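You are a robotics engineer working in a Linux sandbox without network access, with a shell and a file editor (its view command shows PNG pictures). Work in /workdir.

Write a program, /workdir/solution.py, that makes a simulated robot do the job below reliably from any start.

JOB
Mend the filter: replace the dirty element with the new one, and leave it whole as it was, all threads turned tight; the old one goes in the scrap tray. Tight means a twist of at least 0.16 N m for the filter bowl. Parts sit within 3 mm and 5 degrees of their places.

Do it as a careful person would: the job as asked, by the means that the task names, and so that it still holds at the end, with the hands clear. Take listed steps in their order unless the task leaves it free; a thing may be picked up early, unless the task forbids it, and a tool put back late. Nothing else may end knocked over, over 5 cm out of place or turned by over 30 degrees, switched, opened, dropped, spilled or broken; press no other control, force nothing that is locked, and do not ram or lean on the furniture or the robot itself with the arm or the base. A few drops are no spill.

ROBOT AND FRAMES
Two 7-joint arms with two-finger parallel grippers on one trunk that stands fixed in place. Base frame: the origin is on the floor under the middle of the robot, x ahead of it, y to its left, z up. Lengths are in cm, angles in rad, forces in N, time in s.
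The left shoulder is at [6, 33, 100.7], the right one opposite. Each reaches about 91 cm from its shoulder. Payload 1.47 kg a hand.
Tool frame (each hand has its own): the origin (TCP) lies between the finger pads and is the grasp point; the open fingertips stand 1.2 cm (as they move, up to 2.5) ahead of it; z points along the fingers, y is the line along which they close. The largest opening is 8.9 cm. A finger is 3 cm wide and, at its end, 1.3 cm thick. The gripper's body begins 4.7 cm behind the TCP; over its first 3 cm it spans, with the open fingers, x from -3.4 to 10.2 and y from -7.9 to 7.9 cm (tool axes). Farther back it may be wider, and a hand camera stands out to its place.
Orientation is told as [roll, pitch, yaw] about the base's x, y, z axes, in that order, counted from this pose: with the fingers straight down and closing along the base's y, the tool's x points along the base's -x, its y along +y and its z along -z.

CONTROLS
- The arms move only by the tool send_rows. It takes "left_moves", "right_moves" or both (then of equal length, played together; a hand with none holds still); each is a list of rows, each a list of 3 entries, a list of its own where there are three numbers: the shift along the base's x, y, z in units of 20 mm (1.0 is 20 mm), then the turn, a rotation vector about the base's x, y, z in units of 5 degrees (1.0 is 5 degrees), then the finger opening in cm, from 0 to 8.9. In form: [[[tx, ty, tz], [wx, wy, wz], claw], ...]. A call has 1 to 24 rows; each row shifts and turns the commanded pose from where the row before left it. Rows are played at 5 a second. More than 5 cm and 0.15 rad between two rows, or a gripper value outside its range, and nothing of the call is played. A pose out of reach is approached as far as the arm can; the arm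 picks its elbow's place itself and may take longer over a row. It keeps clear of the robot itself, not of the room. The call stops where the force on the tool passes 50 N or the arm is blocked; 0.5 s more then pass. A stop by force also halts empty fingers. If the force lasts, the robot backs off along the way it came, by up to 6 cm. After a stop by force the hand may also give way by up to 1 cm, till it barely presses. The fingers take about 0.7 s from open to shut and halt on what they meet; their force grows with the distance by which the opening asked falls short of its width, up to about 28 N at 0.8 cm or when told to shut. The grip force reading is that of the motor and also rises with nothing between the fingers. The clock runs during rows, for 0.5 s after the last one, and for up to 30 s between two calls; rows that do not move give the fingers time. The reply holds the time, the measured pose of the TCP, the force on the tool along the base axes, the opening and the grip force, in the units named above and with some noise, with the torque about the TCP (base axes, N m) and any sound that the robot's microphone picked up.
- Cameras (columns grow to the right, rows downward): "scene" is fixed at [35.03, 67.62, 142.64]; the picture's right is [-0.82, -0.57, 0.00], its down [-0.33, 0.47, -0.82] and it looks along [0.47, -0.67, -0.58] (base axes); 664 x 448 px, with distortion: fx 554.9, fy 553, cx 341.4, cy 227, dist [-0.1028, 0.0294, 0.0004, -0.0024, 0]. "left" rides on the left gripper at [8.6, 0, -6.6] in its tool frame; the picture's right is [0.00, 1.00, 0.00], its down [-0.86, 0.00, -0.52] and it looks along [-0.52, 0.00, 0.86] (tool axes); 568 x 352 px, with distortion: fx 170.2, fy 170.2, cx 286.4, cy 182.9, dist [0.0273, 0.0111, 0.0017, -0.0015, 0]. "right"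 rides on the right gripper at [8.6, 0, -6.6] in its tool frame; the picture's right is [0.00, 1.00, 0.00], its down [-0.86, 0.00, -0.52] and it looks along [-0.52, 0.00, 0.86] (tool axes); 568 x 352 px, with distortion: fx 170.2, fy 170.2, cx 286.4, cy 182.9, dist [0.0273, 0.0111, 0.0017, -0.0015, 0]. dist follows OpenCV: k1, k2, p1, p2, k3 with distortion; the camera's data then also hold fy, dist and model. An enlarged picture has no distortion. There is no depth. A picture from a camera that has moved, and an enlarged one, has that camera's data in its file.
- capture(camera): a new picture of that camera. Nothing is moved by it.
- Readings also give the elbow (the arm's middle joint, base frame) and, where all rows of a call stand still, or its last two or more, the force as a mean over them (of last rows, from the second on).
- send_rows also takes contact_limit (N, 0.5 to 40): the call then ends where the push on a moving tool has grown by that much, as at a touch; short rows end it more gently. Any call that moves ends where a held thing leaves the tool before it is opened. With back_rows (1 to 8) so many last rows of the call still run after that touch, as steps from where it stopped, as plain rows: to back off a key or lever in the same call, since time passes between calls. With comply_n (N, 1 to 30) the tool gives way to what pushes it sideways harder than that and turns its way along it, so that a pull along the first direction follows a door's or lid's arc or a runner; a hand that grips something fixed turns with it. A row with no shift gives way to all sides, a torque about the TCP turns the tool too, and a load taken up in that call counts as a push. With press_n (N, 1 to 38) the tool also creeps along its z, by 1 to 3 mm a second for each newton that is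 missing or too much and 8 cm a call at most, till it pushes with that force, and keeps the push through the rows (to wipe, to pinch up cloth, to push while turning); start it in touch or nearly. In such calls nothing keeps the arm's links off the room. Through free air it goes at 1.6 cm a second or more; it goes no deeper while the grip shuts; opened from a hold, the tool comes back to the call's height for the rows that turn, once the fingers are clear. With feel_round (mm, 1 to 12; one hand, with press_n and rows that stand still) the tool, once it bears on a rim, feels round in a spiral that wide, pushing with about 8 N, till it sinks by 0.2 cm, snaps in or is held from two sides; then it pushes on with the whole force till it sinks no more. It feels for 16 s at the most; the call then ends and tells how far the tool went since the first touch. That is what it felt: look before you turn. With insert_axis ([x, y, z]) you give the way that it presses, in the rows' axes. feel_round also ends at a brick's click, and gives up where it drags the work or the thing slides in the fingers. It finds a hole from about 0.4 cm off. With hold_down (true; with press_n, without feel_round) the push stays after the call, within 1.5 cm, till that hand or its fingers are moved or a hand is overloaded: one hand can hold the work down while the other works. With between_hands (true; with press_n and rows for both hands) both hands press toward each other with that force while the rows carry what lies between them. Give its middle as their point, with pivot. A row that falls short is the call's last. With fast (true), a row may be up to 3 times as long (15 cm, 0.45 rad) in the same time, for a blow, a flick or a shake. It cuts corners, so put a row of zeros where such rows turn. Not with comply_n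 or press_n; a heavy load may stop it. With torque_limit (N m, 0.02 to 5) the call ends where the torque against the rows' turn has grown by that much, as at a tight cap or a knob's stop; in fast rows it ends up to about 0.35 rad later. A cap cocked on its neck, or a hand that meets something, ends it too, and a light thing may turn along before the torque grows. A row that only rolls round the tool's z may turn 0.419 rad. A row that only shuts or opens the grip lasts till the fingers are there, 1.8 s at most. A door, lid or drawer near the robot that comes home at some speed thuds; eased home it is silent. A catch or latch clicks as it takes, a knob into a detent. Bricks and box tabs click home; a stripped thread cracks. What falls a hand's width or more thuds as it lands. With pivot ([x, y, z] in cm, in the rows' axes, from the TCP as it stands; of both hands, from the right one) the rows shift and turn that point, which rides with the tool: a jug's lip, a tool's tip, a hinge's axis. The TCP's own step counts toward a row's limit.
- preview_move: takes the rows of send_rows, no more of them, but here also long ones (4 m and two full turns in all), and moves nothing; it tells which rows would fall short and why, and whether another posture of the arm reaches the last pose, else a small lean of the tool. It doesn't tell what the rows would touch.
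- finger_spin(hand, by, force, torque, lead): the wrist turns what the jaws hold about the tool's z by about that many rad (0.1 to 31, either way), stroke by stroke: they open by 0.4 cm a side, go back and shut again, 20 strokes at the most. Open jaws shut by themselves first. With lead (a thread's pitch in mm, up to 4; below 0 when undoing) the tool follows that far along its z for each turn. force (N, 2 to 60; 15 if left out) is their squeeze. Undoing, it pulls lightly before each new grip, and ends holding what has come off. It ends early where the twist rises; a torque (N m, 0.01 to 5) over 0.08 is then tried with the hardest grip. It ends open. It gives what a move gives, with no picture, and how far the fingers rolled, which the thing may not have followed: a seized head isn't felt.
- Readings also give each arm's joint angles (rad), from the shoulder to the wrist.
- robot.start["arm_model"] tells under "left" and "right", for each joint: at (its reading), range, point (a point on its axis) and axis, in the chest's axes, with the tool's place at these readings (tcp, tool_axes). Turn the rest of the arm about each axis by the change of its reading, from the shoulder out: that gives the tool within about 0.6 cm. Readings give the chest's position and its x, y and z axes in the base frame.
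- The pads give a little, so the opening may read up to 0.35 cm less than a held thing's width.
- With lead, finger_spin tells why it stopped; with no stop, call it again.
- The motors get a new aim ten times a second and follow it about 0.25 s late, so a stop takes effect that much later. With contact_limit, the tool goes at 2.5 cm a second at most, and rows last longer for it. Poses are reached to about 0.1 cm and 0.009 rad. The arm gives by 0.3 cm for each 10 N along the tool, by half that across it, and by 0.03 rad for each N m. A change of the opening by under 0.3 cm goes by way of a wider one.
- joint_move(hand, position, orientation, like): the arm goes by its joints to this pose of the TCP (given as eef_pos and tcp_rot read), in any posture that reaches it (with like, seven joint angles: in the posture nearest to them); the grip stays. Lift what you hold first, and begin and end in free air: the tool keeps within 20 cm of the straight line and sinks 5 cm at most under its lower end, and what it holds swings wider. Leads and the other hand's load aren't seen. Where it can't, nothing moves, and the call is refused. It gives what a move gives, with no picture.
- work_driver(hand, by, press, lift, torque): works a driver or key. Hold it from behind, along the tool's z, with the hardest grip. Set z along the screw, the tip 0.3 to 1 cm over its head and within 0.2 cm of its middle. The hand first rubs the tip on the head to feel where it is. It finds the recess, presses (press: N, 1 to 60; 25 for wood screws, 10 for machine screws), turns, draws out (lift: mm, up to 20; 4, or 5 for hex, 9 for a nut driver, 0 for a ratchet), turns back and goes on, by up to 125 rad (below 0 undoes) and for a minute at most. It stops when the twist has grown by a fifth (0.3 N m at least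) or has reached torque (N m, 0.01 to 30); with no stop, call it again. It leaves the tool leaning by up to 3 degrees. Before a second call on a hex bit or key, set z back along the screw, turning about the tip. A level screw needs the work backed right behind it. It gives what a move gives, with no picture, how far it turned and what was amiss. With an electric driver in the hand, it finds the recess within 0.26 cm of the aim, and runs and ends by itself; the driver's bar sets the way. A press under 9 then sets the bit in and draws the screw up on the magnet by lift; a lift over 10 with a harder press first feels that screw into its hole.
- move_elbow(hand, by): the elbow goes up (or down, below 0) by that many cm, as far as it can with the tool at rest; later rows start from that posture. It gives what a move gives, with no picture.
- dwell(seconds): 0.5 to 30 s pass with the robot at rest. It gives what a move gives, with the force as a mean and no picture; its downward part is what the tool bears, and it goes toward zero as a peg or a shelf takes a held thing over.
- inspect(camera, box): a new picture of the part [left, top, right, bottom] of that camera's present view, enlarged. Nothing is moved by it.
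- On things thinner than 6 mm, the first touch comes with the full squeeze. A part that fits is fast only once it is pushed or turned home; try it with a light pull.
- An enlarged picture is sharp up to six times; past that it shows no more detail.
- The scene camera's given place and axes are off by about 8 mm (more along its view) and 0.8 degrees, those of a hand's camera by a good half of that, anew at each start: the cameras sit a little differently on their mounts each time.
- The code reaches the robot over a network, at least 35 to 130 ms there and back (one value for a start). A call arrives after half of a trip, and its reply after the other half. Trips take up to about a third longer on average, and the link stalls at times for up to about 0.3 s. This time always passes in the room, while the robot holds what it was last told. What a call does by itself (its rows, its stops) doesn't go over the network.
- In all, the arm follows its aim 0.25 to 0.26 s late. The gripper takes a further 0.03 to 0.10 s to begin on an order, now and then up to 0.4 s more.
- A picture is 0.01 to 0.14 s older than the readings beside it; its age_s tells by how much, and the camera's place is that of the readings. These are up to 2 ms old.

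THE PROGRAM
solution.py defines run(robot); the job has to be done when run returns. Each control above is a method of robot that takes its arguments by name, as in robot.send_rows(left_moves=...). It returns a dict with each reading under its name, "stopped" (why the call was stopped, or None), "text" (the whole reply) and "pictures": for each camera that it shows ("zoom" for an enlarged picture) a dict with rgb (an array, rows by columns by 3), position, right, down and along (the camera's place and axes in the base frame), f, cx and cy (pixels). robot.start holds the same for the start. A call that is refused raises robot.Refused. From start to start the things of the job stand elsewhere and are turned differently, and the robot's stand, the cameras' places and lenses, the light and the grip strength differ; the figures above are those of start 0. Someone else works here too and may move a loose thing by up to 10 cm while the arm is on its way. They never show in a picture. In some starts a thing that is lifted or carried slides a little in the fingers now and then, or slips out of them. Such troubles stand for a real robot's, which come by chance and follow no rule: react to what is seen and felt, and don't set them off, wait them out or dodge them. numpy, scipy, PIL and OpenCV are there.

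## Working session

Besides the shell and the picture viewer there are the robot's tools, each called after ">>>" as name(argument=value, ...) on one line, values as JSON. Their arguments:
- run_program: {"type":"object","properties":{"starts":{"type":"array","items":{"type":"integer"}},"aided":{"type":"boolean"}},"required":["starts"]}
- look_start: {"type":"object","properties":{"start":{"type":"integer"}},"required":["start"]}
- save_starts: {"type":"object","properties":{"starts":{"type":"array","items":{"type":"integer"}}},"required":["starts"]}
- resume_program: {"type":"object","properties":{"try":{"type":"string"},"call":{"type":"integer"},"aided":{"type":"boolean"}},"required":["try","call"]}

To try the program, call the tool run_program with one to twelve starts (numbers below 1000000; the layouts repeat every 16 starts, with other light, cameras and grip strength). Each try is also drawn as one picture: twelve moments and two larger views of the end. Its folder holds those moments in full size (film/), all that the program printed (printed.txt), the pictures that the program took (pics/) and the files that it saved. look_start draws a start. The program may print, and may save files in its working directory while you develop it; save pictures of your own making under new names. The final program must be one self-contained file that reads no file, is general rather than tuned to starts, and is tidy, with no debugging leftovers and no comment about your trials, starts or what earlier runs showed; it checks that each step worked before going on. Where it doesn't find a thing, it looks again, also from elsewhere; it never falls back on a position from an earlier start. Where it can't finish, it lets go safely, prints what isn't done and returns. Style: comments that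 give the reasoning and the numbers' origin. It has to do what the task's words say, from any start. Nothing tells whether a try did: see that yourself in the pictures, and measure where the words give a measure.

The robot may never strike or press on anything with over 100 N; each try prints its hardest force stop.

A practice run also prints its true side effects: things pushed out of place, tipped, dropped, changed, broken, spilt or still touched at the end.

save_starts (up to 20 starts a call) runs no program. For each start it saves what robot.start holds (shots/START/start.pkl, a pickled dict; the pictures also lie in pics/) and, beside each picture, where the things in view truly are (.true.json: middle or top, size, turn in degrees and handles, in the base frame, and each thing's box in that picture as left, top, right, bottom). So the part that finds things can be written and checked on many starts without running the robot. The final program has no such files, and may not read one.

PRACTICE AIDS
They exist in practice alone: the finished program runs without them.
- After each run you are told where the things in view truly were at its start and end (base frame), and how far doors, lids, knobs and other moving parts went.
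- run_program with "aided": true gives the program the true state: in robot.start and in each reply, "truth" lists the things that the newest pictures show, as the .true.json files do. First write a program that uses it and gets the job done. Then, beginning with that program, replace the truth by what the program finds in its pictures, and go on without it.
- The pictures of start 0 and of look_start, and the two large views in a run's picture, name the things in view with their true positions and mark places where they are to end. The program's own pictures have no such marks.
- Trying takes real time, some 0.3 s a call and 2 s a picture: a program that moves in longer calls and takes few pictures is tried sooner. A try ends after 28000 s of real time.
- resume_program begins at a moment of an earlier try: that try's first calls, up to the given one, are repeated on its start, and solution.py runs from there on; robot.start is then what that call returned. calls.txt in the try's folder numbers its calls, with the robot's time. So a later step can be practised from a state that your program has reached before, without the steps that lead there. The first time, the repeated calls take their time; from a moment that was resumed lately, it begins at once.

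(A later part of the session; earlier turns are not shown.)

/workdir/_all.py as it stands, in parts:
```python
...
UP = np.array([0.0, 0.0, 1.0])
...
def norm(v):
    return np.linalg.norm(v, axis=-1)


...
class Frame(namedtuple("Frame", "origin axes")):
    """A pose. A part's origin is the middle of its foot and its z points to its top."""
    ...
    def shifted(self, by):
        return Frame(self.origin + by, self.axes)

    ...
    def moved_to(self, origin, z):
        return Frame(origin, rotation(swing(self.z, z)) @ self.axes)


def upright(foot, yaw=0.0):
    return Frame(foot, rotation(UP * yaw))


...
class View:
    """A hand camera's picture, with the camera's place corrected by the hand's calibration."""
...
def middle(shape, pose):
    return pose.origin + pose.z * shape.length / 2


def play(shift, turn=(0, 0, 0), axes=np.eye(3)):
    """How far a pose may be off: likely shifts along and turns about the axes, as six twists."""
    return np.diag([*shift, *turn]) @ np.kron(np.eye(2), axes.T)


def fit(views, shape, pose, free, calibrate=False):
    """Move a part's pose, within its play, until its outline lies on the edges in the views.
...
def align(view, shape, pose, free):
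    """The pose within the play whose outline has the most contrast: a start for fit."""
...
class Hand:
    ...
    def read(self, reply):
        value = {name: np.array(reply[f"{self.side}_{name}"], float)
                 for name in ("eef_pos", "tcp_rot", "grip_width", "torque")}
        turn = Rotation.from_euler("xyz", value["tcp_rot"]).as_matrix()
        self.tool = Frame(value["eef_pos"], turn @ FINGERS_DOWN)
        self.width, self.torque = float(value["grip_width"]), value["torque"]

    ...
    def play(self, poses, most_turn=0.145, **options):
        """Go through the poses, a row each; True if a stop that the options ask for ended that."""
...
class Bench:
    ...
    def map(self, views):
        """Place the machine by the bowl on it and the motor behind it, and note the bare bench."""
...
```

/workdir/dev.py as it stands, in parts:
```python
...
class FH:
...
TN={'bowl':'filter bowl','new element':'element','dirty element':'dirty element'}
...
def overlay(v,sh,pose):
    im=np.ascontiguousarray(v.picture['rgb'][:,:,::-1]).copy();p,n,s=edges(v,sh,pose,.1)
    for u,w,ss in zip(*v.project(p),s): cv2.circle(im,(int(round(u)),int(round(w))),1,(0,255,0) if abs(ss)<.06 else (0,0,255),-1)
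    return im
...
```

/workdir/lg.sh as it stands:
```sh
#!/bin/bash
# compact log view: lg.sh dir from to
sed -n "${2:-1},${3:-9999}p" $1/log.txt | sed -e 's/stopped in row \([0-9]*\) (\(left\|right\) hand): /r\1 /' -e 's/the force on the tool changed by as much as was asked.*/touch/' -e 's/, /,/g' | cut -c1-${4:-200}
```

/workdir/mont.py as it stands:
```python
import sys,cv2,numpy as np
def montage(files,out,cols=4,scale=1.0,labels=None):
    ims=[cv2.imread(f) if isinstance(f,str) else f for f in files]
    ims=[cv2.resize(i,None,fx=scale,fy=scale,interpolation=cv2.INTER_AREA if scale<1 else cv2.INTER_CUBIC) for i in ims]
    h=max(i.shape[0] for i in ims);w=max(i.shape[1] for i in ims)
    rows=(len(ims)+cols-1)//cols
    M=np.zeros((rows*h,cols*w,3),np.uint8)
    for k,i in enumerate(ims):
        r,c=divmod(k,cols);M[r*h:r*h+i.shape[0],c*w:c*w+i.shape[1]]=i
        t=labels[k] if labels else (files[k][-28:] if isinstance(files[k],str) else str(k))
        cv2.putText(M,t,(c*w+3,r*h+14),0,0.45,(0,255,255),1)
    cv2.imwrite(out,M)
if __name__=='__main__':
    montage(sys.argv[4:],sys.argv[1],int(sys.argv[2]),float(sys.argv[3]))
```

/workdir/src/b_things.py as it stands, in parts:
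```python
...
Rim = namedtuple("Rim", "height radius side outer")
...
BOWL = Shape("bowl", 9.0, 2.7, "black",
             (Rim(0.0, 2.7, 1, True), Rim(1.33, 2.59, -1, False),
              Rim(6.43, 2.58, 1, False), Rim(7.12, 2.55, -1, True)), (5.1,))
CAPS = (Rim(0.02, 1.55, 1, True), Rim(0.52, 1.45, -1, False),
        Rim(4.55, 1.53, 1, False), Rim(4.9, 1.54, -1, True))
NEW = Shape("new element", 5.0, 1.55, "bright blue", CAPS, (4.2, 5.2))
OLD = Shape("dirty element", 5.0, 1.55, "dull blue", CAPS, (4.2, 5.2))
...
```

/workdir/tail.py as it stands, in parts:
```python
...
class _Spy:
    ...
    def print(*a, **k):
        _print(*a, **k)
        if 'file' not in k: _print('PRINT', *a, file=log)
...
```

```bash
cd /workdir && python3 - <<'E'
import pickle,re,glob,math,numpy as np
s=pickle.load(open('shots/0/start.pkl','rb'))
print({k:np.round(v,2).tolist() for k,v in s['arm_model']['left'].items()})
rows=[]
for f in glob.glob('runs/01[56]*/log.txt'):
    for l in open(f):
        m=re.match(r'\d+ [\d.]+ (\w) (\S+) \d+ (\[.*?\]) (\[.*?\]).* q (\[.*?\])',l)
        if m:
            p,r,q=[eval(m.group(i)) for i in(3,4,5)];sg=1 if m.group(1)=='l' else -1
            tw=(sg*(r[2]-math.atan2(p[1]-33*sg,p[0]-6)))%(2*math.pi)
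            rows.append((tw,q[3]-(tw-math.pi),q[0],math.hypot(p[0]-6,p[1]-33*sg),abs(r[0])+abs(r[1])))
R=np.array(rows)
for lo in np.arange(0,6.3,.7):
    m=(R[:,0]>=lo)&(R[:,0]<lo+.7)&(R[:,2]<1.3)
    if m.any(): print(round(lo,1),m.sum(),np.percentile(R[m,1],[0,10,50,90,100]).round(2),np.percentile(R[m,2],[0,50,100]).round(2))
E
grep -c . runs/016_start21/log.txt; ./lg.sh runs/016_start21 1 400 130 | grep -n "FIT\|STOP\|>>" | cut -c1-150
```

```text
172
5:   FIT 3 spot bowl left share 0.88 [68.07,4.15,83.09] tilt 0.0 err [-0.43,0.15,0.09] (0,-90.0) 
8:   FIT 5 spot bowl left share 0.85 [68.06,4.12,83.13] tilt 0.0 err [-0.44,0.12,0.13] (0,-90.0) 
11:   FIT 7 spot bowl left share 0.90 [68.33,3.81,83.25] tilt 0.0 err [-0.17,-0.19,0.25] (0,-90.0) 
14:   FIT 9 spot bowl left share 0.65 [68.55,3.98,83.76] tilt 0.0 err [0.05,-0.02,0.76] (0,-90.0) 
17:   FIT 11 spot bowl left share 0.85 [68.55,4.41,83.26] tilt 0.0 err [0.05,0.41,0.26] (0,-90.0) 
18:   FIT 12 calibrate bowl left share 0.84 [68.42,4.12,83.17] tilt 0.0 err [-0.08,0.12,0.17] (0,-90.0) ('mount',[0.0,0.17,0.22])
23:   FIT 14 spot bowl right share 0.90 [68.54,4.05,83.66] tilt 0.0 err [0.04,0.05,0.66] (0,-90.0) 
27:   FIT 16 spot bowl right share 0.83 [68.77,3.81,83.33] tilt 0.0 err [0.27,-0.19,0.33] (0,-90.0) 
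30:   FIT 18 spot bowl right share 0.72 [68.29,3.66,83.67] tilt 0.0 err [-0.21,-0.34,0.67] (0,-90.0) 
34:   FIT 20 spot bowl right share 0.88 [68.27,4.06,83.58] tilt 0.0 err [-0.23,0.06,0.58] (0,-90.0) 
35:   FIT 21 calibrate bowl right share 0.83 [68.55,4.0,83.19] tilt 0.0 err [0.05,0.0,0.19] (0,-90.0) ('mount',[-0.1,-0.42,0.25])
39:   FIT 23 spot new element left share 0.96 [73.35,13.58,76.51] tilt 0.0 err [-0.15,0.18,0.01] (0,-32.0) 
44:   FIT 25 spot new element left share 0.94 [73.44,13.52,76.57] tilt 0.0 err [-0.06,0.12,0.07] (0,-32.0) 
47:   FIT 27 spot new element left share 0.92 [73.42,13.55,76.59] tilt 0.0 err [-0.08,0.15,0.09] (0,-32.0) 
51:   FIT 29 spot new element left share 0.90 [73.41,13.51,76.77] tilt 0.0 err [-0.09,0.11,0.27] (0,-32.0) 
55:   FIT 31 spot new element left share 0.96 [73.42,13.49,76.51] tilt 0.0 err [-0.08,0.09,0.01] (0,-32.0) 
86:   FIT 33 check_load bowl left share 0.81 [56.51,4.41,81.51] tilt 2.0 err [0.01,0.41,0.61] (0,-51.0) 
90:   FIT 35 check_load bowl left share 0.72 [56.34,4.53,80.04] tilt 3.3 err [0.04,0.93,1.44] (2,-52.0) 
94:   FIT 37 check_load bowl left share 0.67 [56.48,4.08,81.35] tilt 0.3 err [0.38,0.78,1.65] (6,-82.0) 
97:   FIT 39 check_load bowl left share 0.67 [56.5,3.97,80.35] tilt 0.3 err [0.4,0.77,1.55] (6,-82.0) 
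101:   FIT 41 check_load bowl left share 0.65 [56.46,4.13,81.2] tilt 0.2 err [0.46,0.83,1.7] (6,-82.0) 
104:   FIT 43 check_load bowl left share 0.67 [56.5,4.02,80.33] tilt 0.3 err [0.4,0.72,1.53] (6,-82.0) 
108:   FIT 45 check_load bowl left share 0.67 [56.35,4.08,81.24] tilt 0.3 err [0.45,0.78,1.54] (6,-82.0) 
111:   FIT 47 check_load bowl left share 0.66 [56.41,4.13,80.37] tilt 0.3 err [0.41,0.73,1.57] (6,-82.0) 
115:   FIT 49 check_load bowl left share 0.65 [56.47,4.02,81.15] tilt 0.5 err [0.47,0.82,1.55] (6,-82.0) 
118:   FIT 51 check_load bowl left share 0.69 [56.45,3.99,80.38] tilt 0.7 err [0.45,0.79,1.68] (6,-82.0) 
122:   FIT 53 check_load bowl left share 0.65 [56.41,3.97,81.06] tilt 0.4 err [0.41,0.77,1.56] (6,-82.0) 
125:   FIT 55 check_load bowl left share 0.66 [56.48,4.09,80.35] tilt 0.4 err [0.38,0.79,1.55] (6,-82.0) 
129:   FIT 57 check_load bowl left share 0.68 [56.5,3.94,81.2] tilt 0.2 err [0.5,0.74,1.6] (6,-82.0) 
132:   FIT 59 check_load bowl left share 0.67 [56.47,4.0,80.32] tilt 0.1 err [0.37,0.8,1.62] (6,-82.0) 
136:   FIT 61 check_load bowl left share 0.78 [56.15,3.64,80.12] tilt 4.1 err [0.15,0.34,0.52] (6,-82.0) 
140:   FIT 63 check_load bowl left share 0.69 [56.32,3.86,78.68] tilt 2.6 err [0.02,0.06,0.08] (2,-82.0) 
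143:   FIT 65 spot bowl left share 0.87 [56.42,4.04,78.78] tilt 0.0 err [0.02,0.14,0.28] (0,-82.0) 
147:   FIT 67 spot dirty element left share 0.66 [68.36,4.1,82.15] tilt 0.8 err [-0.14,0.1,0.15] (0,-90.0) 
150:   FIT 69 spot dirty element left share 0.94 [68.45,4.2,81.91] tilt 0.2 err [-0.05,0.2,-0.09] (0,-90.0) 
153:   FIT 71 spot dirty element left share 0.96 [68.37,4.06,81.92] tilt 0.2 err [-0.13,0.06,-0.08] (0,-90.0) 
156:   FIT 73 spot dirty element left share 0.97 [68.41,3.95,81.8] tilt 0.2 err [-0.09,-0.05,-0.2] (0,-90.0) 
160:   FIT 75 spot bowl left share 0.77 [56.25,4.05,78.79] tilt 0.0 err [-0.15,0.15,0.29] (0,-82.0) 
163:   FIT 77 spot bowl left share 0.88 [56.32,4.0,78.77] tilt 0.0 err [-0.08,0.1,0.27] (0,-82.0) 
166:   FIT 79 spot bowl left share 0.76 [56.35,4.02,78.84] tilt 0.0 err [-0.05,0.12,0.34] (0,-82.0) 
169:   FIT 81 spot bowl left share 0.91 [56.4,4.04,78.8] tilt 0.0 err [-0.0,0.14,0.3] (0,-82.0) Traceback (most recent call last):
  File "<stdin>", line 3, in <module>
    return _wrapfunc(a, 'round', decimals=decimals, out=out)
    return _wrapit(obj, method, *args, **kwds)
    result = getattr(arr, method)(*args, **kwds)
numpy._core._exceptions._UFuncOutputCastingError: Cannot cast ufunc 'multiply' output from dtype('float64') to dtype('bool') with casting rule 'same_kind'
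```

```bash
cd /workdir && python3 - <<'E'
import pickle,re,glob,math,numpy as np
s=pickle.load(open('shots/0/start.pkl','rb'))
print(s['arm_model']['left'])
rows=[]
for f in glob.glob('runs/01[56]*/log.txt'):
    for l in open(f):
        m=re.match(r'\d+ [\d.]+ (\w) (\S+) \d+ (\[.*?\]) (\[.*?\]).* q (\[.*?\])',l)
        if m:
            p,r,q=[eval(m.group(i)) for i in(3,4,5)];sg=1 if m.group(1)=='l' else -1
            tw=(sg*(r[2]-math.atan2(p[1]-33*sg,p[0]-6)))%(2*math.pi)
            rows.append((tw,q[3]-(tw-math.pi),q[0],math.hypot(p[0]-6,p[1]-33*sg),abs(r[0])+abs(r[1])))
R=np.array(rows)
for lo in np.arange(0,6.3,.7):
    m=(R[:,0]>=lo)&(R[:,0]<lo+.7)&(R[:,2]<1.3)
    if m.any(): print(round(lo,1),m.sum(),np.percentile(R[m,1],[0,10,50,90,100]).round(2),np.percentile(R[m,2],[0,50,100]).round(2))
E
./lg.sh runs/016_start21 56 104 200; ls runs/016_start21 runs/016_start21/film
```

```text
{'at': [1.44583, -0.65991, -0.85661, 2.18411, -0.48677, 1.44356, -2.36754], 'range': [[-3.05433, 3.05433], [-2.02458, 2.05949], [-3.05433, 3.05433], [-0.05236, 3.15905], [-3.05433, 3.05433], [-1.65806, 3.10669], [-3.05433, 3.05433]], 'point': [[6.0, 33.0, 0.0], [6.0, 33.0, 0.0], [3.76, 50.82, 23.15], [8.03, 48.62, 25.26], [35.49, 26.87, 27.73], [35.49, 26.87, 27.73], [40.94, 21.57, 18.03]], 'axis': [[0.0, 0.0, -1.0], [0.9922, 0.1247, 0.0], [0.0765, -0.6083, -0.79], [0.5755, 0.6739, -0.4633], [-0.7098, 0.693, 0.1263], [0.6986, 0.7155, 0.0008], [-0.0009, -0.0002, 1.0]], 'slides': [False, False, False, False, False, False, False], 'tcp': [40.95, 21.57, 3.05], 'tool_axes': [[-1.0, -0.0006, -0.0009], [-0.0006, 1.0, 0.0002], [0.0009, 0.0002, -1.0]]}
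0.0 291 [-0.38 -0.2  -0.03  0.17  0.55] [-1.91  0.45  1.27]
0.7 26 [-0.13 -0.08  0.12  0.19  0.22] [0.15 0.18 0.59]
1.4 87 [-0.32 -0.2  -0.03  0.14  0.28] [-0.24  0.56  1.2 ]
2.1 8 [-0.39 -0.34 -0.23  0.07  0.32] [-0.11  1.02  1.14]
2.8 135 [-0.6  -0.45 -0.22  0.12  0.42] [-0.35  0.84  1.14]
3.5 46 [-0.23 -0.19 -0.07 -0.02 -0.  ] [0.37 1.06 1.12]
4.2 146 [-0.53 -0.32 -0.15 -0.04  0.12] [0.14 0.74 1.26]
4.9 164 [-0.44 -0.35 -0.07 -0.06  0.11] [0.3  0.57 1.28]
5.6 152 [-0.54 -0.36 -0.11  0.29  0.33] [-0.13  0.79  1.29]
85 111.2 l grip_bowl/travel/move 1 [73.25,13.59,90.57] [-0.002,0.0,-1.869] F [0.4,0.3,-0.9] Tz 0.0 w 8.89 q [0.517,0.59,1.506,1.375]  
86 116.6 l grip_bowl/travel/move 24 [71.37,9.82,90.8] [0.0,-0.002,2.674] F [0.2,1.0,-0.7] Tz -0.02 w 8.89 q [0.548,0.414,1.436,-0.272]  
87 122.0 l grip_bowl/travel/move 24 [69.43,6.04,90.71] [0.0,-0.003,0.932] F [-0.3,0.8,0.1] Tz 0.02 w 8.89 q [0.517,0.192,1.372,-1.881]  
88 125.4 l grip_bowl/travel/move 10 [68.72,4.5,90.86] [-0.002,-0.005,0.209] F [-0.3,-0.5,0.5] Tz 0.0 w 8.89 q [0.478,0.082,1.356,-2.538]  
89 126.2 l grip_bowl/travel/move 1 [68.45,3.98,90.61] [0.003,0.007,0.209] F [-0.2,0.6,0.0] Tz 0.03 w 8.89 q [0.482,0.082,1.379,-2.529]  
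90 128.4 l wind/grip_bowl/set_fingers 3 [68.43,3.99,90.57] [0.003,0.007,0.209] F [0.6,-0.4,-0.5] Tz 0.0 w 7.6 q [0.482,0.082,1.377,-2.529]  
91 131.8 l wind/grip_bowl/probe 14 [68.43,4.04,83.59] [0.003,0.007,0.209] F [-0.2,0.8,0.2] Tz -0.01 w 7.6 q [0.51,0.124,1.204,-2.552]  
92 133.4 l grip_bowl/grip/set_fingers 3 [68.44,4.0,83.63] [0.003,0.007,0.209] F [0.7,-0.5,0.1] Tz 0.0 w 5.13 q [0.51,0.124,1.203,-2.552]  
93 137.7 l unscrew/wind/roll 18 [68.48,4.04,83.79] [0.003,0.007,-1.068] F [3.2,1.7,-0.2] Tz 0.02 w 5.13 q [0.848,0.778,1.346,2.206]  
94 139.1 l wind/grip_bowl/set_fingers 3 [68.3,3.91,83.82] [0.003,0.007,-1.077] F [-0.2,0.2,0.7] Tz 0.01 w 6.63 q [0.855,0.777,1.344,2.199]  
95 142.5 l wind/grip_bowl/roll 14 [68.45,3.93,83.86] [-0.002,0.003,0.208] F [0.1,-0.2,-0.5] Tz -0.06 w 6.63 q [0.51,0.122,1.197,-2.552]  
96 143.7 l wind/grip_bowl/creep_to 3 [68.49,4.09,83.79] [-0.002,0.003,0.208] F [-0.1,0.0,-0.3] Tz 0.01 w 6.61 q [0.508,0.124,1.196,-2.555]  
97 145.3 l grip_bowl/grip/set_fingers 3 [68.51,3.99,83.84] [-0.002,0.003,0.206] F [1.8,-2.2,1.9] Tz 0.02 w 5.17 q [0.508,0.122,1.197,-2.555]  
98 149.6 l unscrew/wind/roll 18 [68.51,4.02,83.98] [-0.002,0.002,-1.072] F [3.0,-3.6,1.4] Tz -0.01 w 5.17 q [0.85,0.799,1.358,2.197]  
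99 151.8 l wind/grip_bowl/set_fingers 3 [68.51,4.02,83.99] [-0.002,0.002,-1.067] F [-0.4,1.0,-0.1] Tz 0.03 w 6.6 q [0.848,0.799,1.36,2.204]  
100 155.2 l wind/grip_bowl/roll 14 [68.48,4.05,84.04] [0.003,0.002,0.211] F [-0.7,-0.2,-1.2] Tz 0.01 w 6.6 q [0.504,0.112,1.206,-2.545]  
101 156.0 l grip_bowl/creep_to/move 1 [68.4,3.95,83.98] [0.003,0.003,0.213] F [0.2,-0.3,-0.2] Tz 0.02 w 6.6 q [0.508,0.112,1.204,-2.541]  
102 157.2 l wind/grip_bowl/creep_to 3 [68.49,4.06,83.95] [0.003,0.002,0.213] F [-0.7,-0.5,-0.5] Tz -0.01 w 6.6 q [0.504,0.112,1.204,-2.543]  
103 158.8 l grip_bowl/grip/set_fingers 3 [68.51,3.98,83.98] [0.001,0.002,0.213] F [2.4,-2.4,0.4] Tz 0.0 w 5.18 q [0.504,0.112,1.203,-2.543]  
104 163.1 l unscrew/wind/roll 18 [68.52,4.0,84.14] [0.002,0.002,-1.066] F [-3.5,-2.1,0.9] Tz 0.0 w 5.18 q [0.85,0.796,1.356,2.204]  
105 164.5 l wind/grip_bowl/set_fingers 3 [68.54,4.11,84.05] [0.001,0.002,-1.075] F [0.1,0.0,-0.5] Tz -0.01 w 6.6 q [0.848,0.794,1.353,2.194]  
106 168.0 l wind/grip_bowl/roll 14 [68.5,4.02,84.06] [0.002,0.0,0.213] F [0.0,-0.3,-0.1] Tz 0.01 w 6.6 q [0.501,0.105,1.203,-2.539]  
107 168.8 l grip_bowl/creep_to/move 1 [68.43,3.95,84.07] [0.002,0.0,0.214] F [0.2,1.2,0.4] Tz -0.01 w 6.6 q [0.504,0.106,1.201,-2.536]  
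108 170.1 l wind/grip_bowl/creep_to 3 [68.52,4.0,84.06] [0.002,0.0,0.216] F [0.0,-0.4,-0.5] Tz -0.01 w 6.6 q [0.503,0.106,1.204,-2.538]  
109 171.5 l grip_bowl/grip/set_fingers 3 [68.52,3.99,84.08] [0.002,0.0,0.214] F [0.4,0.2,-0.2] Tz -0.02 w 5.18 q [0.503,0.106,1.203,-2.538]  
110 175.5 l unscrew/wind/roll 17 [68.47,4.01,84.25] [0.003,0.005,-1.419] F [1.6,-3.5,-0.2] Tz 0.0 w 5.18 q [0.845,0.759,1.344,1.862]  
111 177.1 l take_bowl_off/unscrew/probe 5 [68.47,4.02,85.77] [0.003,0.004,-1.419] F [-0.3,0.6,-0.6] Tz -0.02 w 5.18 q [0.834,0.749,1.374,1.871]  
112 178.8 l put/travel/move 3 [68.46,4.09,91.72] [0.002,0.004,-1.419] F [-0.6,-0.8,-0.9] Tz 0.02 w 5.18 q [0.778,0.709,1.508,1.913]  
113 180.6 l put/travel/move 6 [56.36,4.09,91.83] [0.002,0.005,-1.562] F [-0.5,0.2,-0.5] Tz -0.01 w 5.18 q [1.314,0.595,1.222,1.735]  
114 182.2 l put/travel/move 5 [56.54,3.93,81.59] [0.004,0.005,-1.562] F [0.2,0.5,-0.2] Tz 0.0 w 5.18 q [1.26,0.723,1.028,1.665]  
   FIT 33 check_load bowl left share 0.81 [56.51,4.41,81.51] tilt 2.0 err [0.01,0.41,0.61] (0,-51.0) 
118 184.5 l carry/put/move 1 [56.54,3.58,81.11] [0.007,0.044,-1.567] F [-0.5,0.1,-0.2] Tz -0.01 w 5.18 q [1.269,0.7,1.038,1.691]  
119 185.7 l carry/put/probe 3 [56.47,3.51,79.67] [0.005,0.044,-1.567] F [-0.3,0.0,-0.7] Tz -0.01 w 5.18 q [1.258,0.716,1.012,1.686]  
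120 187.2 l carry/put/probe 9 [56.41,3.62,79.16] [0.005,0.042,-1.567] F [-0.7,-0.7,0.4] Tz -0.03 w 5.18 q [1.255,0.721,1.002,1.681] STOP r4 touch
   FIT 35 check_load bowl left share 0.72 [56.34,4.53,80.04] tilt 3.3 err [0.04,0.93,1.44] (2,-52.0) 
124 190.0 l carry/put/probe 4 [56.39,3.6,81.18] [0.005,0.044,-1.567] F [0.3,-0.7,-0.3] Tz -0.01 w 5.18 q [1.267,0.691,1.033,1.696]  
125 191.7 l put/travel/move 5 [56.04,3.23,81.14] [-0.002,0.105,-2.093] F [-0.1,-0.2,-0.6] Tz 0.02 w 5.18 q [1.264,0.555,0.951,1.274]  
126 192.7 l put/travel/move 1 [55.99,3.24,80.31] [0.003,0.103,-2.091] F [-0.7,0.4,-0.1] Tz -0.01 w 5.18 q [1.258,0.569,0.927,1.269]  
   FIT 37 check_load bowl left share 0.67 [56.48,4.08,81.35] tilt 0.3 err [0.38,0.78,1.65] (6,-82.0) 
130 195.0 l carry/put/move 1 [56.02,3.07,80.19] [0.002,0.114,-2.093] F [0.2,0.1,0.2] Tz 0.04 w 5.18 q [1.264,0.562,0.93,1.278]  
131 196.4 l carry/put/probe 3 [56.03,3.13,79.34] [0.002,0.11,-2.091] F [-0.7,0.1,0.6] Tz -0.02 w 5.18 q [1.251,0.572,0.915,1.274] STOP r3 touch
   FIT 39 check_load bowl left share 0.67 [56.5,3.97,80.35] tilt 0.3 err [0.4,0.77,1.55] (6,-82.0) 
135 198.8 l carry/put/probe 2 [56.01,3.16,80.17] [0.002,0.11,-2.091] F [-0.4,0.2,-1.0] Tz 0.0 w 5.18 q [1.258,0.56,0.929,1.278]  
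136 199.7 l put/travel/move 1 [56.02,3.18,80.14] [0.0,0.11,-2.091] F [0.5,-0.4,-0.2] Tz 0.02 w 5.18 q [1.258,0.56,0.927,1.278]  
137 200.5 l put/travel/move 1 [55.96,3.25,80.13] [0.0,0.11,-2.091] F [0.0,0.2,-0.5] Tz 0.01 w 5.18 q [1.258,0.56,0.925,1.278]  
   FIT 41 check_load bowl left share 0.65 [56.46,4.13,81.2] tilt 0.2 err [0.46,0.83,1.7] (6,-82.0) 
141 202.8 l carry/put/move 1 [55.97,3.24,80.14] [0.0,0.11,-2.091] F [-0.7,0.5,-1.5] Tz 0.0 w 5.18 q [1.258,0.56,0.925,1.278]  
142 204.1 l carry/put/probe 3 [56.05,3.19,79.35] [0.002,0.11,-2.096] F [0.4,-0.8,0.8] Tz -0.01 w 5.18 q [1.25,0.567,0.909,1.269] STOP r3 touch
   FIT 43 check_load bowl left share 0.67 [56.5,4.02,80.33] tilt 0.3 err [0.4,0.72,1.53] (6,-82.0) 
runs/016_start21:
calls.txt
data.pkl
film
film.png
log.txt
pics
printed.txt
solution.py

runs/016_start21/film:
00_0s.png
01_16s.png
02_34s.png
03_57s.png
04_83s.png
05_101s.png
06_125s.png
07_152s.png
08_186s.png
09_232s.png
10_277s.png
11_311s.png
```

```bash
cd /workdir && python3 - <<'E'
import re
s=open('src/b_things.py').read()
s=s.replace('''(Rim(0.0, 2.7, 1, True), Rim(1.33, 2.59, -1, False),
              Rim(6.43, 2.58, 1, False), Rim(7.12, 2.55, -1, True))''','''(Rim(0.04, 2.74, 1, True), Rim(1.23, 2.59, -1, False),
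              Rim(6.54, 2.62, 1, False), Rim(7.04, 2.65, -1, True))''')
s=s.replace('''(Rim(0.02, 1.55, 1, True), Rim(0.52, 1.45, -1, False),
        Rim(4.55, 1.53, 1, False), Rim(4.9, 1.54, -1, True))''','''(Rim(0.0, 1.55, 1, True), Rim(0.5, 1.45, -1, False),
        Rim(4.5, 1.54, 1, False), Rim(4.87, 1.54, -1, True))''')
open('src/b_things.py','w').write(s)
E
cat > t3.py <<'E'
from dev import *
SH={'bowl':BOWL,'new element':NEW,'dirty element':OLD}
def vw(d):
    h=FH();h.tool=Frame(*d['tool']);h.width=d['w'];h.mount=Frame(*d['mount']);return View(d['pic'],h)
if __name__=='__main__':
    D=pickle.load(open(sys.argv[1]+'/data.pkl','rb'));ims=[]
    for i in map(int,sys.argv[2:]):
        d=D[i];v=vw(d)
        if d['who']=='look': ims.append(np.ascontiguousarray(v.picture['rgb'][:,:,::-1]));continue
        print(i,d['who'],d['share'],v.picture['rgb'].shape,d['truth'])
        ims.append(overlay(v,SH[d['shape']],Frame(*d['pose'])))
    montage(ims,'v/a.png',3,1)
E
python3 t3.py runs/016_start21 32 33 35 37 61 63
```

```text
33 check_load 0.8115942028985508 (351, 568, 3) {'name': 'filter bowl', 'centre': [56.5, 4.0, 80.9], 'size': [5.4, 5.4, 9.0], 'yaw': -51.0, 'tilt': 0, 'foot_top_z': [76.4, 85.4]}
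35 check_load 0.71875 (351, 568, 3) {'name': 'filter bowl', 'centre': [56.3, 3.6, 78.6], 'size': [5.4, 5.4, 9.0], 'yaw': -52.0, 'tilt': 2, 'foot_top_z': [73.9, 83.3]}
37 check_load 0.6746031746031746 (351, 568, 3) {'name': 'filter bowl', 'centre': [56.1, 3.3, 79.7], 'size': [5.4, 5.4, 9.0], 'yaw': -82.0, 'tilt': 6, 'foot_top_z': [74.9, 84.6]}
61 check_load 0.7777777777777778 (351, 568, 3) {'name': 'filter bowl', 'centre': [56.0, 3.3, 79.6], 'size': [5.4, 5.4, 9.0], 'yaw': -82.0, 'tilt': 6, 'foot_top_z': [74.7, 84.4]}
63 check_load 0.6944444444444444 (351, 568, 3) {'name': 'filter bowl', 'centre': [56.3, 3.8, 78.6], 'size': [5.4, 5.4, 9.0], 'yaw': -82.0, 'tilt': 2, 'foot_top_z': [74.0, 83.2]}
```

View /workdir/v/a.png

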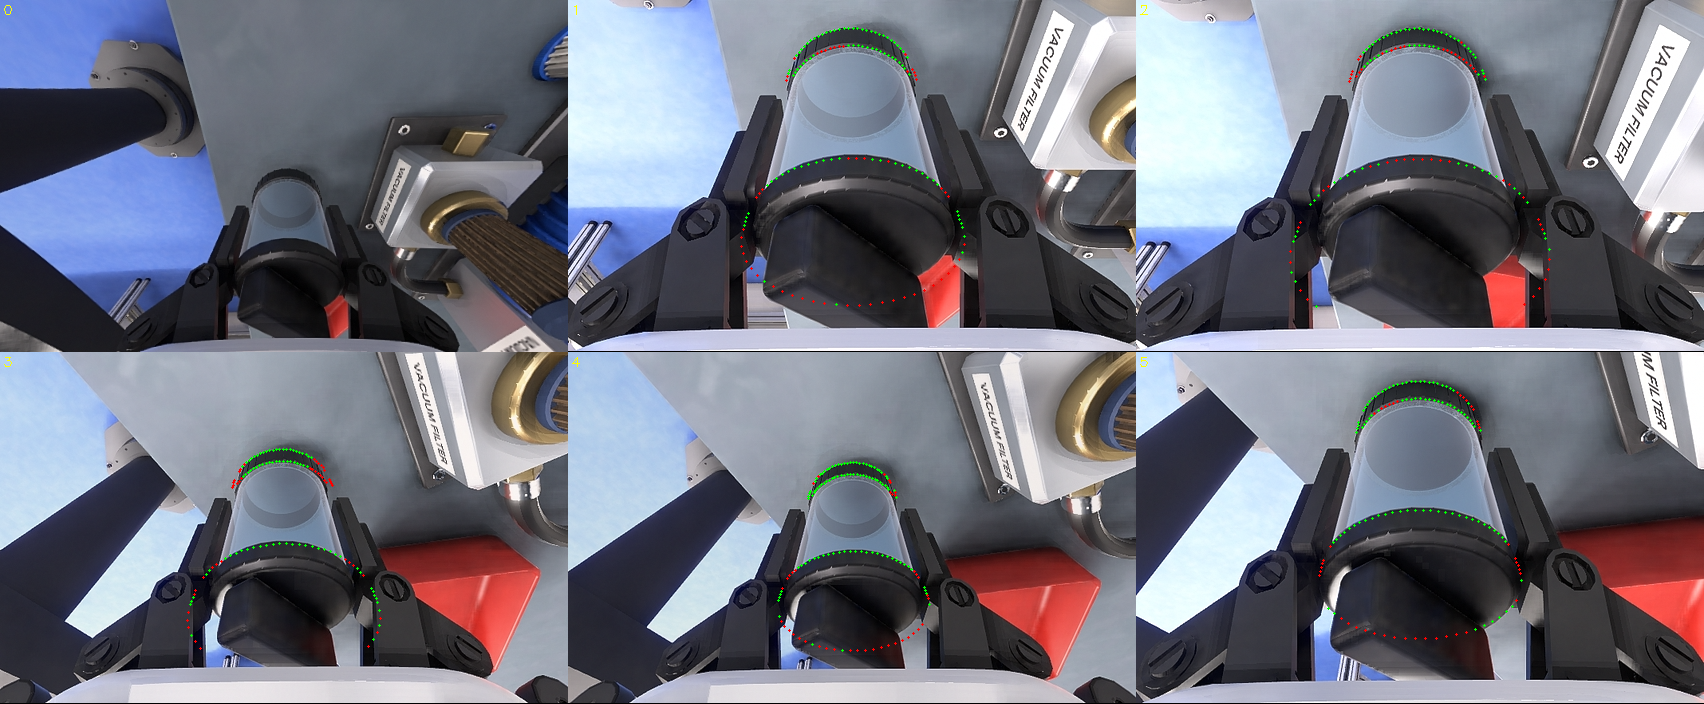

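```bash
cd /workdir && ls runs/013_start23; head -c 3000 runs/013_start23/printed.txt; python3 - <<'E'
from dev import *
for s in range(16,28):
    D=pickle.load(open(f'data/{s}.pkl','rb'))
    if s==16: print(type(D),D[0].keys())
    for d in D:
        if d['w']<5.5:
            R=np.array(d['R']);p=np.array(d['p'])
            for n,t in d['truth'].items():
                if n in TN.values() and norm(np.array(t['centre'])-p)<4.5: print(s,d.get('tag'),n,'w',d['w'],(np.array(t['centre'])-p)@R,'tilt',t['tilt'],'tool tilt %.1f'%np.degrees(np.arccos(-R[2,2])))
E
```

```text
calls.txt
data.pkl
film
film.png
log.txt
pics
printed.txt
solution.py
SLID filter bowl down [-0.  -0.1  0.4] 0 [57.0, 3.1, 79.1] 5.2 None
FAIL RuntimeError('stopped')
<class 'list'> dict_keys(['tag', 'side', 'p', 'R', 'w', 'wide', 'zoom', 'truth', 'seen'])
16 bowl_in_hand filter bowl w 5.17 [ 0.03 -0.08  0.58] tilt 0 tool tilt 0.2
16 over_tray dirty element w 3.05 [-0.84 -0.01  1.39] tilt 0 tool tilt 34.2
16 el_in_hand element w 3.11 [0.02 0.07 2.79] tilt 0 tool tilt 0.1
17 bowl_in_hand filter bowl w 5.22 [-0.02  0.03  0.7 ] tilt 0 tool tilt 0.3
17 over_tray dirty element w 3.04 [-0.93  0.    1.59] tilt 0 tool tilt 34.4
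17 el_in_hand element w 3.06 [0.01 0.03 2.84] tilt 1 tool tilt 0.5
18 bowl_in_hand filter bowl w 5.21 [-0.03 -0.09  0.56] tilt 0 tool tilt 0.2
18 over_tray dirty element w 3.05 [-0.9  -0.04  1.47] tilt 0 tool tilt 34.3
18 el_in_hand element w 3.04 [0.09 0.   2.9 ] tilt 0 tool tilt 0.1
19 bowl_in_hand filter bowl w 5.24 [-0.08 -0.05  0.65] tilt 0 tool tilt 0.3
19 over_tray dirty element w 3.08 [-0.94 -0.01  1.28] tilt 1 tool tilt 34.5
19 el_in_hand element w 3.05 [ 0.1  -0.    2.91] tilt 0 tool tilt 1.4
20 bowl_in_hand filter bowl w 5.19 [ 0.02 -0.02  0.67] tilt 1 tool tilt 0.3
20 over_tray dirty element w 3.07 [-0.97  0.04  1.52] tilt 0 tool tilt 34.1
20 el_in_hand element w 3.1 [-0.08  0.    2.29] tilt 0 tool tilt 0.2
21 bowl_in_hand filter bowl w 5.21 [ 0.09 -0.01  0.77] tilt 0 tool tilt 0.1
21 over_tray dirty element w 2.98 [-0.79  0.03  1.27] tilt 0 tool tilt 34.4
21 el_in_hand element w 3.03 [ 0.01 -0.07  2.83] tilt 0 tool tilt 0.1
22 bowl_in_hand filter bowl w 5.2 [ 0.05 -0.03  0.8 ] tilt 0 tool tilt 0.1
22 over_tray dirty element w 3.06 [-0.81 -0.09  1.44] tilt 1 tool tilt 34.7
22 el_in_hand element w 3.09 [0.04 0.01 2.54] tilt 0 tool tilt 0.0
23 bowl_in_hand filter bowl w 5.2 [-0.13  0.    0.54] tilt 0 tool tilt 0.1
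23 over_tray dirty element w 3.06 [-0.97  0.02  1.16] tilt 1 tool tilt 34.3
24 bowl_in_hand filter bowl w 5.2 [-0.02  0.01  0.61] tilt 0 tool tilt 0.3
24 over_tray dirty element w 3.09 [-0.94  0.04  1.71] tilt 0 tool tilt 34.4
24 el_in_hand element w 3.09 [-0.12  0.02  2.84] tilt 0 tool tilt 0.2
25 bowl_in_hand filter bowl w 5.2 [-0.04 -0.03  0.55] tilt 0 tool tilt 0.1
25 over_tray dirty element w 3.09 [-1.13 -0.02  1.41] tilt 1 tool tilt 34.1
25 el_in_hand element w 3.12 [0.13 0.01 2.66] tilt 0 tool tilt 3.3
26 bowl_in_hand filter bowl w 5.21 [-0.05 -0.02  0.68] tilt 1 tool tilt 0.2
26 over_tray dirty element w 3.04 [-0.96  0.07  1.36] tilt 0 tool tilt 34.5
26 el_in_hand element w 3.07 [ 0.15 -0.03  3.02] tilt 0 tool tilt 1.9
27 bowl_in_hand filter bowl w 5.25 [ 0.2  -0.    0.81] tilt 0 tool tilt 0.2
27 over_tray dirty element w 3.09 [-0.98  0.11  1.57] tilt 0 tool tilt 34.5
27 el_in_hand element w 3.01 [0.22 0.02 3.09] tilt 1 tool tilt 0.4
```

```bash
cd /workdir && cat > t4.py <<'E'
from t3 import *
V=[]
for f in sys.argv[1:]:
    seen=set()
    for i,d in enumerate(pickle.load(open(f+'/data.pkl','rb'))):
        if d['who']=='check_load' and d['truth'] and d['shape'] not in seen and norm(np.array(d['truth']['centre'])-d['tool'][0])<5: V.append((f,i,d))
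        if 'start21' in f and i>38: break
def trial(sig,tilt,off):
    out=[]
    for f,i,d in V:
        v=vw(d);sh=SH[d['shape']];c=np.array(d['truth']['centre'])
        held=Frame(*d['guess']);y=v.tool.axes[:,1]
        z=v.tool.z*-1 if sh is BOWL else UP
        pose=upright(c).moved_to(c-z*sh.length/2,z)
        al=np.column_stack([np.cross(y,z),y,z]);pose=pose.shifted(al@off)
        free=play(sig,(0.005,tilt,0),al)
        p,share=fit([v],sh,align(v,sh,pose,free),free)
        out.append((sh.name,*((middle(sh,p)-c)@al),np.degrees(np.arccos(min(1,p.z@z))),share))
    for n in SH:
        a=np.array([o[1:] for o in out if o[0]==n])
        if len(a): print(sig,tilt,off,n,len(a),'mean',a.mean(0),'max',np.abs(a).max(0),'minshare %.2f'%a[:,-1].min())
for sig,tilt in(((.6,.05,1.2),.12),((.2,.05,1.2),.03),((.1,.05,1.2),.015),((.05,.05,1.2),.005)):
    for off in([0,0,0],[0,0,.9]): trial(sig,tilt,off)
E
python3 t4.py runs/016_start* runs/015_start*
```

```text
(0.6, 0.05, 1.2) 0.12 [0, 0, 0] bowl 33 mean [ 0.01 -0.01  0.17  3.65  0.7 ] max [ 0.75  0.06  1.14 10.52  0.88] minshare 0.51
(0.6, 0.05, 1.2) 0.12 [0, 0, 0] new element 12 mean [ 0.25 -0.05 -0.19  0.46  0.97] max [0.28 0.08 0.24 0.86 0.99] minshare 0.94
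(0.6, 0.05, 1.2) 0.12 [0, 0, 0] dirty element 1 mean [ 0.22  0.06 -0.23  1.25  0.97] max [0.22 0.06 0.23 1.25 0.97] minshare 0.97
(0.6, 0.05, 1.2) 0.12 [0, 0, 0.9] bowl 33 mean [-0.03 -0.01  0.22  3.79  0.69] max [ 0.9   0.06  1.38 10.52  0.88] minshare 0.51
(0.6, 0.05, 1.2) 0.12 [0, 0, 0.9] new element 12 mean [ 0.25 -0.05 -0.19  0.46  0.97] max [0.28 0.08 0.24 0.86 0.99] minshare 0.94
(0.6, 0.05, 1.2) 0.12 [0, 0, 0.9] dirty element 1 mean [ 0.22  0.06 -0.23  1.25  0.97] max [0.22 0.06 0.23 1.25 0.97] minshare 0.97
(0.2, 0.05, 1.2) 0.03 [0, 0, 0] bowl 33 mean [ 0.07 -0.    0.13  2.19  0.64] max [0.48 0.06 0.52 5.46 0.86] minshare 0.44
(0.2, 0.05, 1.2) 0.03 [0, 0, 0] new element 12 mean [ 0.28 -0.05 -0.22  0.79  0.96] max [0.31 0.08 0.31 1.51 0.99] minshare 0.93
(0.2, 0.05, 1.2) 0.03 [0, 0, 0] dirty element 1 mean [ 0.19  0.06 -0.19  0.88  0.94] max [0.19 0.06 0.19 0.88 0.94] minshare 0.94
(0.2, 0.05, 1.2) 0.03 [0, 0, 0.9] bowl 33 mean [ 0.02 -0.01  0.24  2.    0.63] max [0.48 0.06 1.83 3.56 0.86] minshare 0.28
(0.2, 0.05, 1.2) 0.03 [0, 0, 0.9] new element 12 mean [ 0.28 -0.05 -0.22  0.79  0.96] max [0.31 0.08 0.31 1.51 0.99] minshare 0.93
(0.2, 0.05, 1.2) 0.03 [0, 0, 0.9] dirty element 1 mean [ 0.19  0.06 -0.19  0.88  0.94] max [0.19 0.06 0.19 0.88 0.94] minshare 0.94
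(0.1, 0.05, 1.2) 0.015 [0, 0, 0] bowl 33 mean [ 0.02 -0.    0.16  1.55  0.58] max [0.23 0.06 0.72 2.87 0.88] minshare 0.26
(0.1, 0.05, 1.2) 0.015 [0, 0, 0] new element 12 mean [ 0.18 -0.05 -0.12  0.1   0.93] max [0.2  0.08 0.17 0.22 0.96] minshare 0.85
(0.1, 0.05, 1.2) 0.015 [0, 0, 0] dirty element 1 mean [ 0.16  0.05 -0.16  0.44  0.94] max [0.16 0.05 0.16 0.44 0.94] minshare 0.94
(0.1, 0.05, 1.2) 0.015 [0, 0, 0.9] bowl 33 mean [-0.   -0.    0.24  1.47  0.58] max [0.23 0.06 1.73 2.87 0.88] minshare 0.21
(0.1, 0.05, 1.2) 0.015 [0, 0, 0.9] new element 12 mean [ 0.18 -0.05 -0.12  0.1   0.93] max [0.2  0.08 0.17 0.22 0.96] minshare 0.85
(0.1, 0.05, 1.2) 0.015 [0, 0, 0.9] dirty element 1 mean [ 0.16  0.05 -0.16  0.44  0.94] max [0.16 0.05 0.16 0.44 0.94] minshare 0.94
(0.05, 0.05, 1.2) 0.005 [0, 0, 0] bowl 33 mean [ 0.01 -0.    0.16  0.05  0.54] max [0.03 0.06 1.53 0.12 0.87] minshare 0.21
(0.05, 0.05, 1.2) 0.005 [0, 0, 0] new element 12 mean [ 0.04 -0.04  0.02  0.06  0.76] max [0.04 0.06 0.1  0.09 0.86] minshare 0.64
(0.05, 0.05, 1.2) 0.005 [0, 0, 0] dirty element 1 mean [0.02 0.05 0.02 0.   0.77] max [0.02 0.05 0.02 0.   0.77] minshare 0.77
(0.05, 0.05, 1.2) 0.005 [0, 0, 0.9] bowl 33 mean [ 0.01 -0.    0.16  0.05  0.54] max [0.03 0.06 1.54 0.12 0.87] minshare 0.21
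(0.05, 0.05, 1.2) 0.005 [0, 0, 0.9] new element 12 mean [ 0.04 -0.04  0.02  0.06  0.76] max [0.04 0.06 0.1  0.09 0.86] minshare 0.64
(0.05, 0.05, 1.2) 0.005 [0, 0, 0.9] dirty element 1 mean [0.02 0.05 0.02 0.   0.77] max [0.02 0.05 0.02 0.   0.77] minshare 0.77
```

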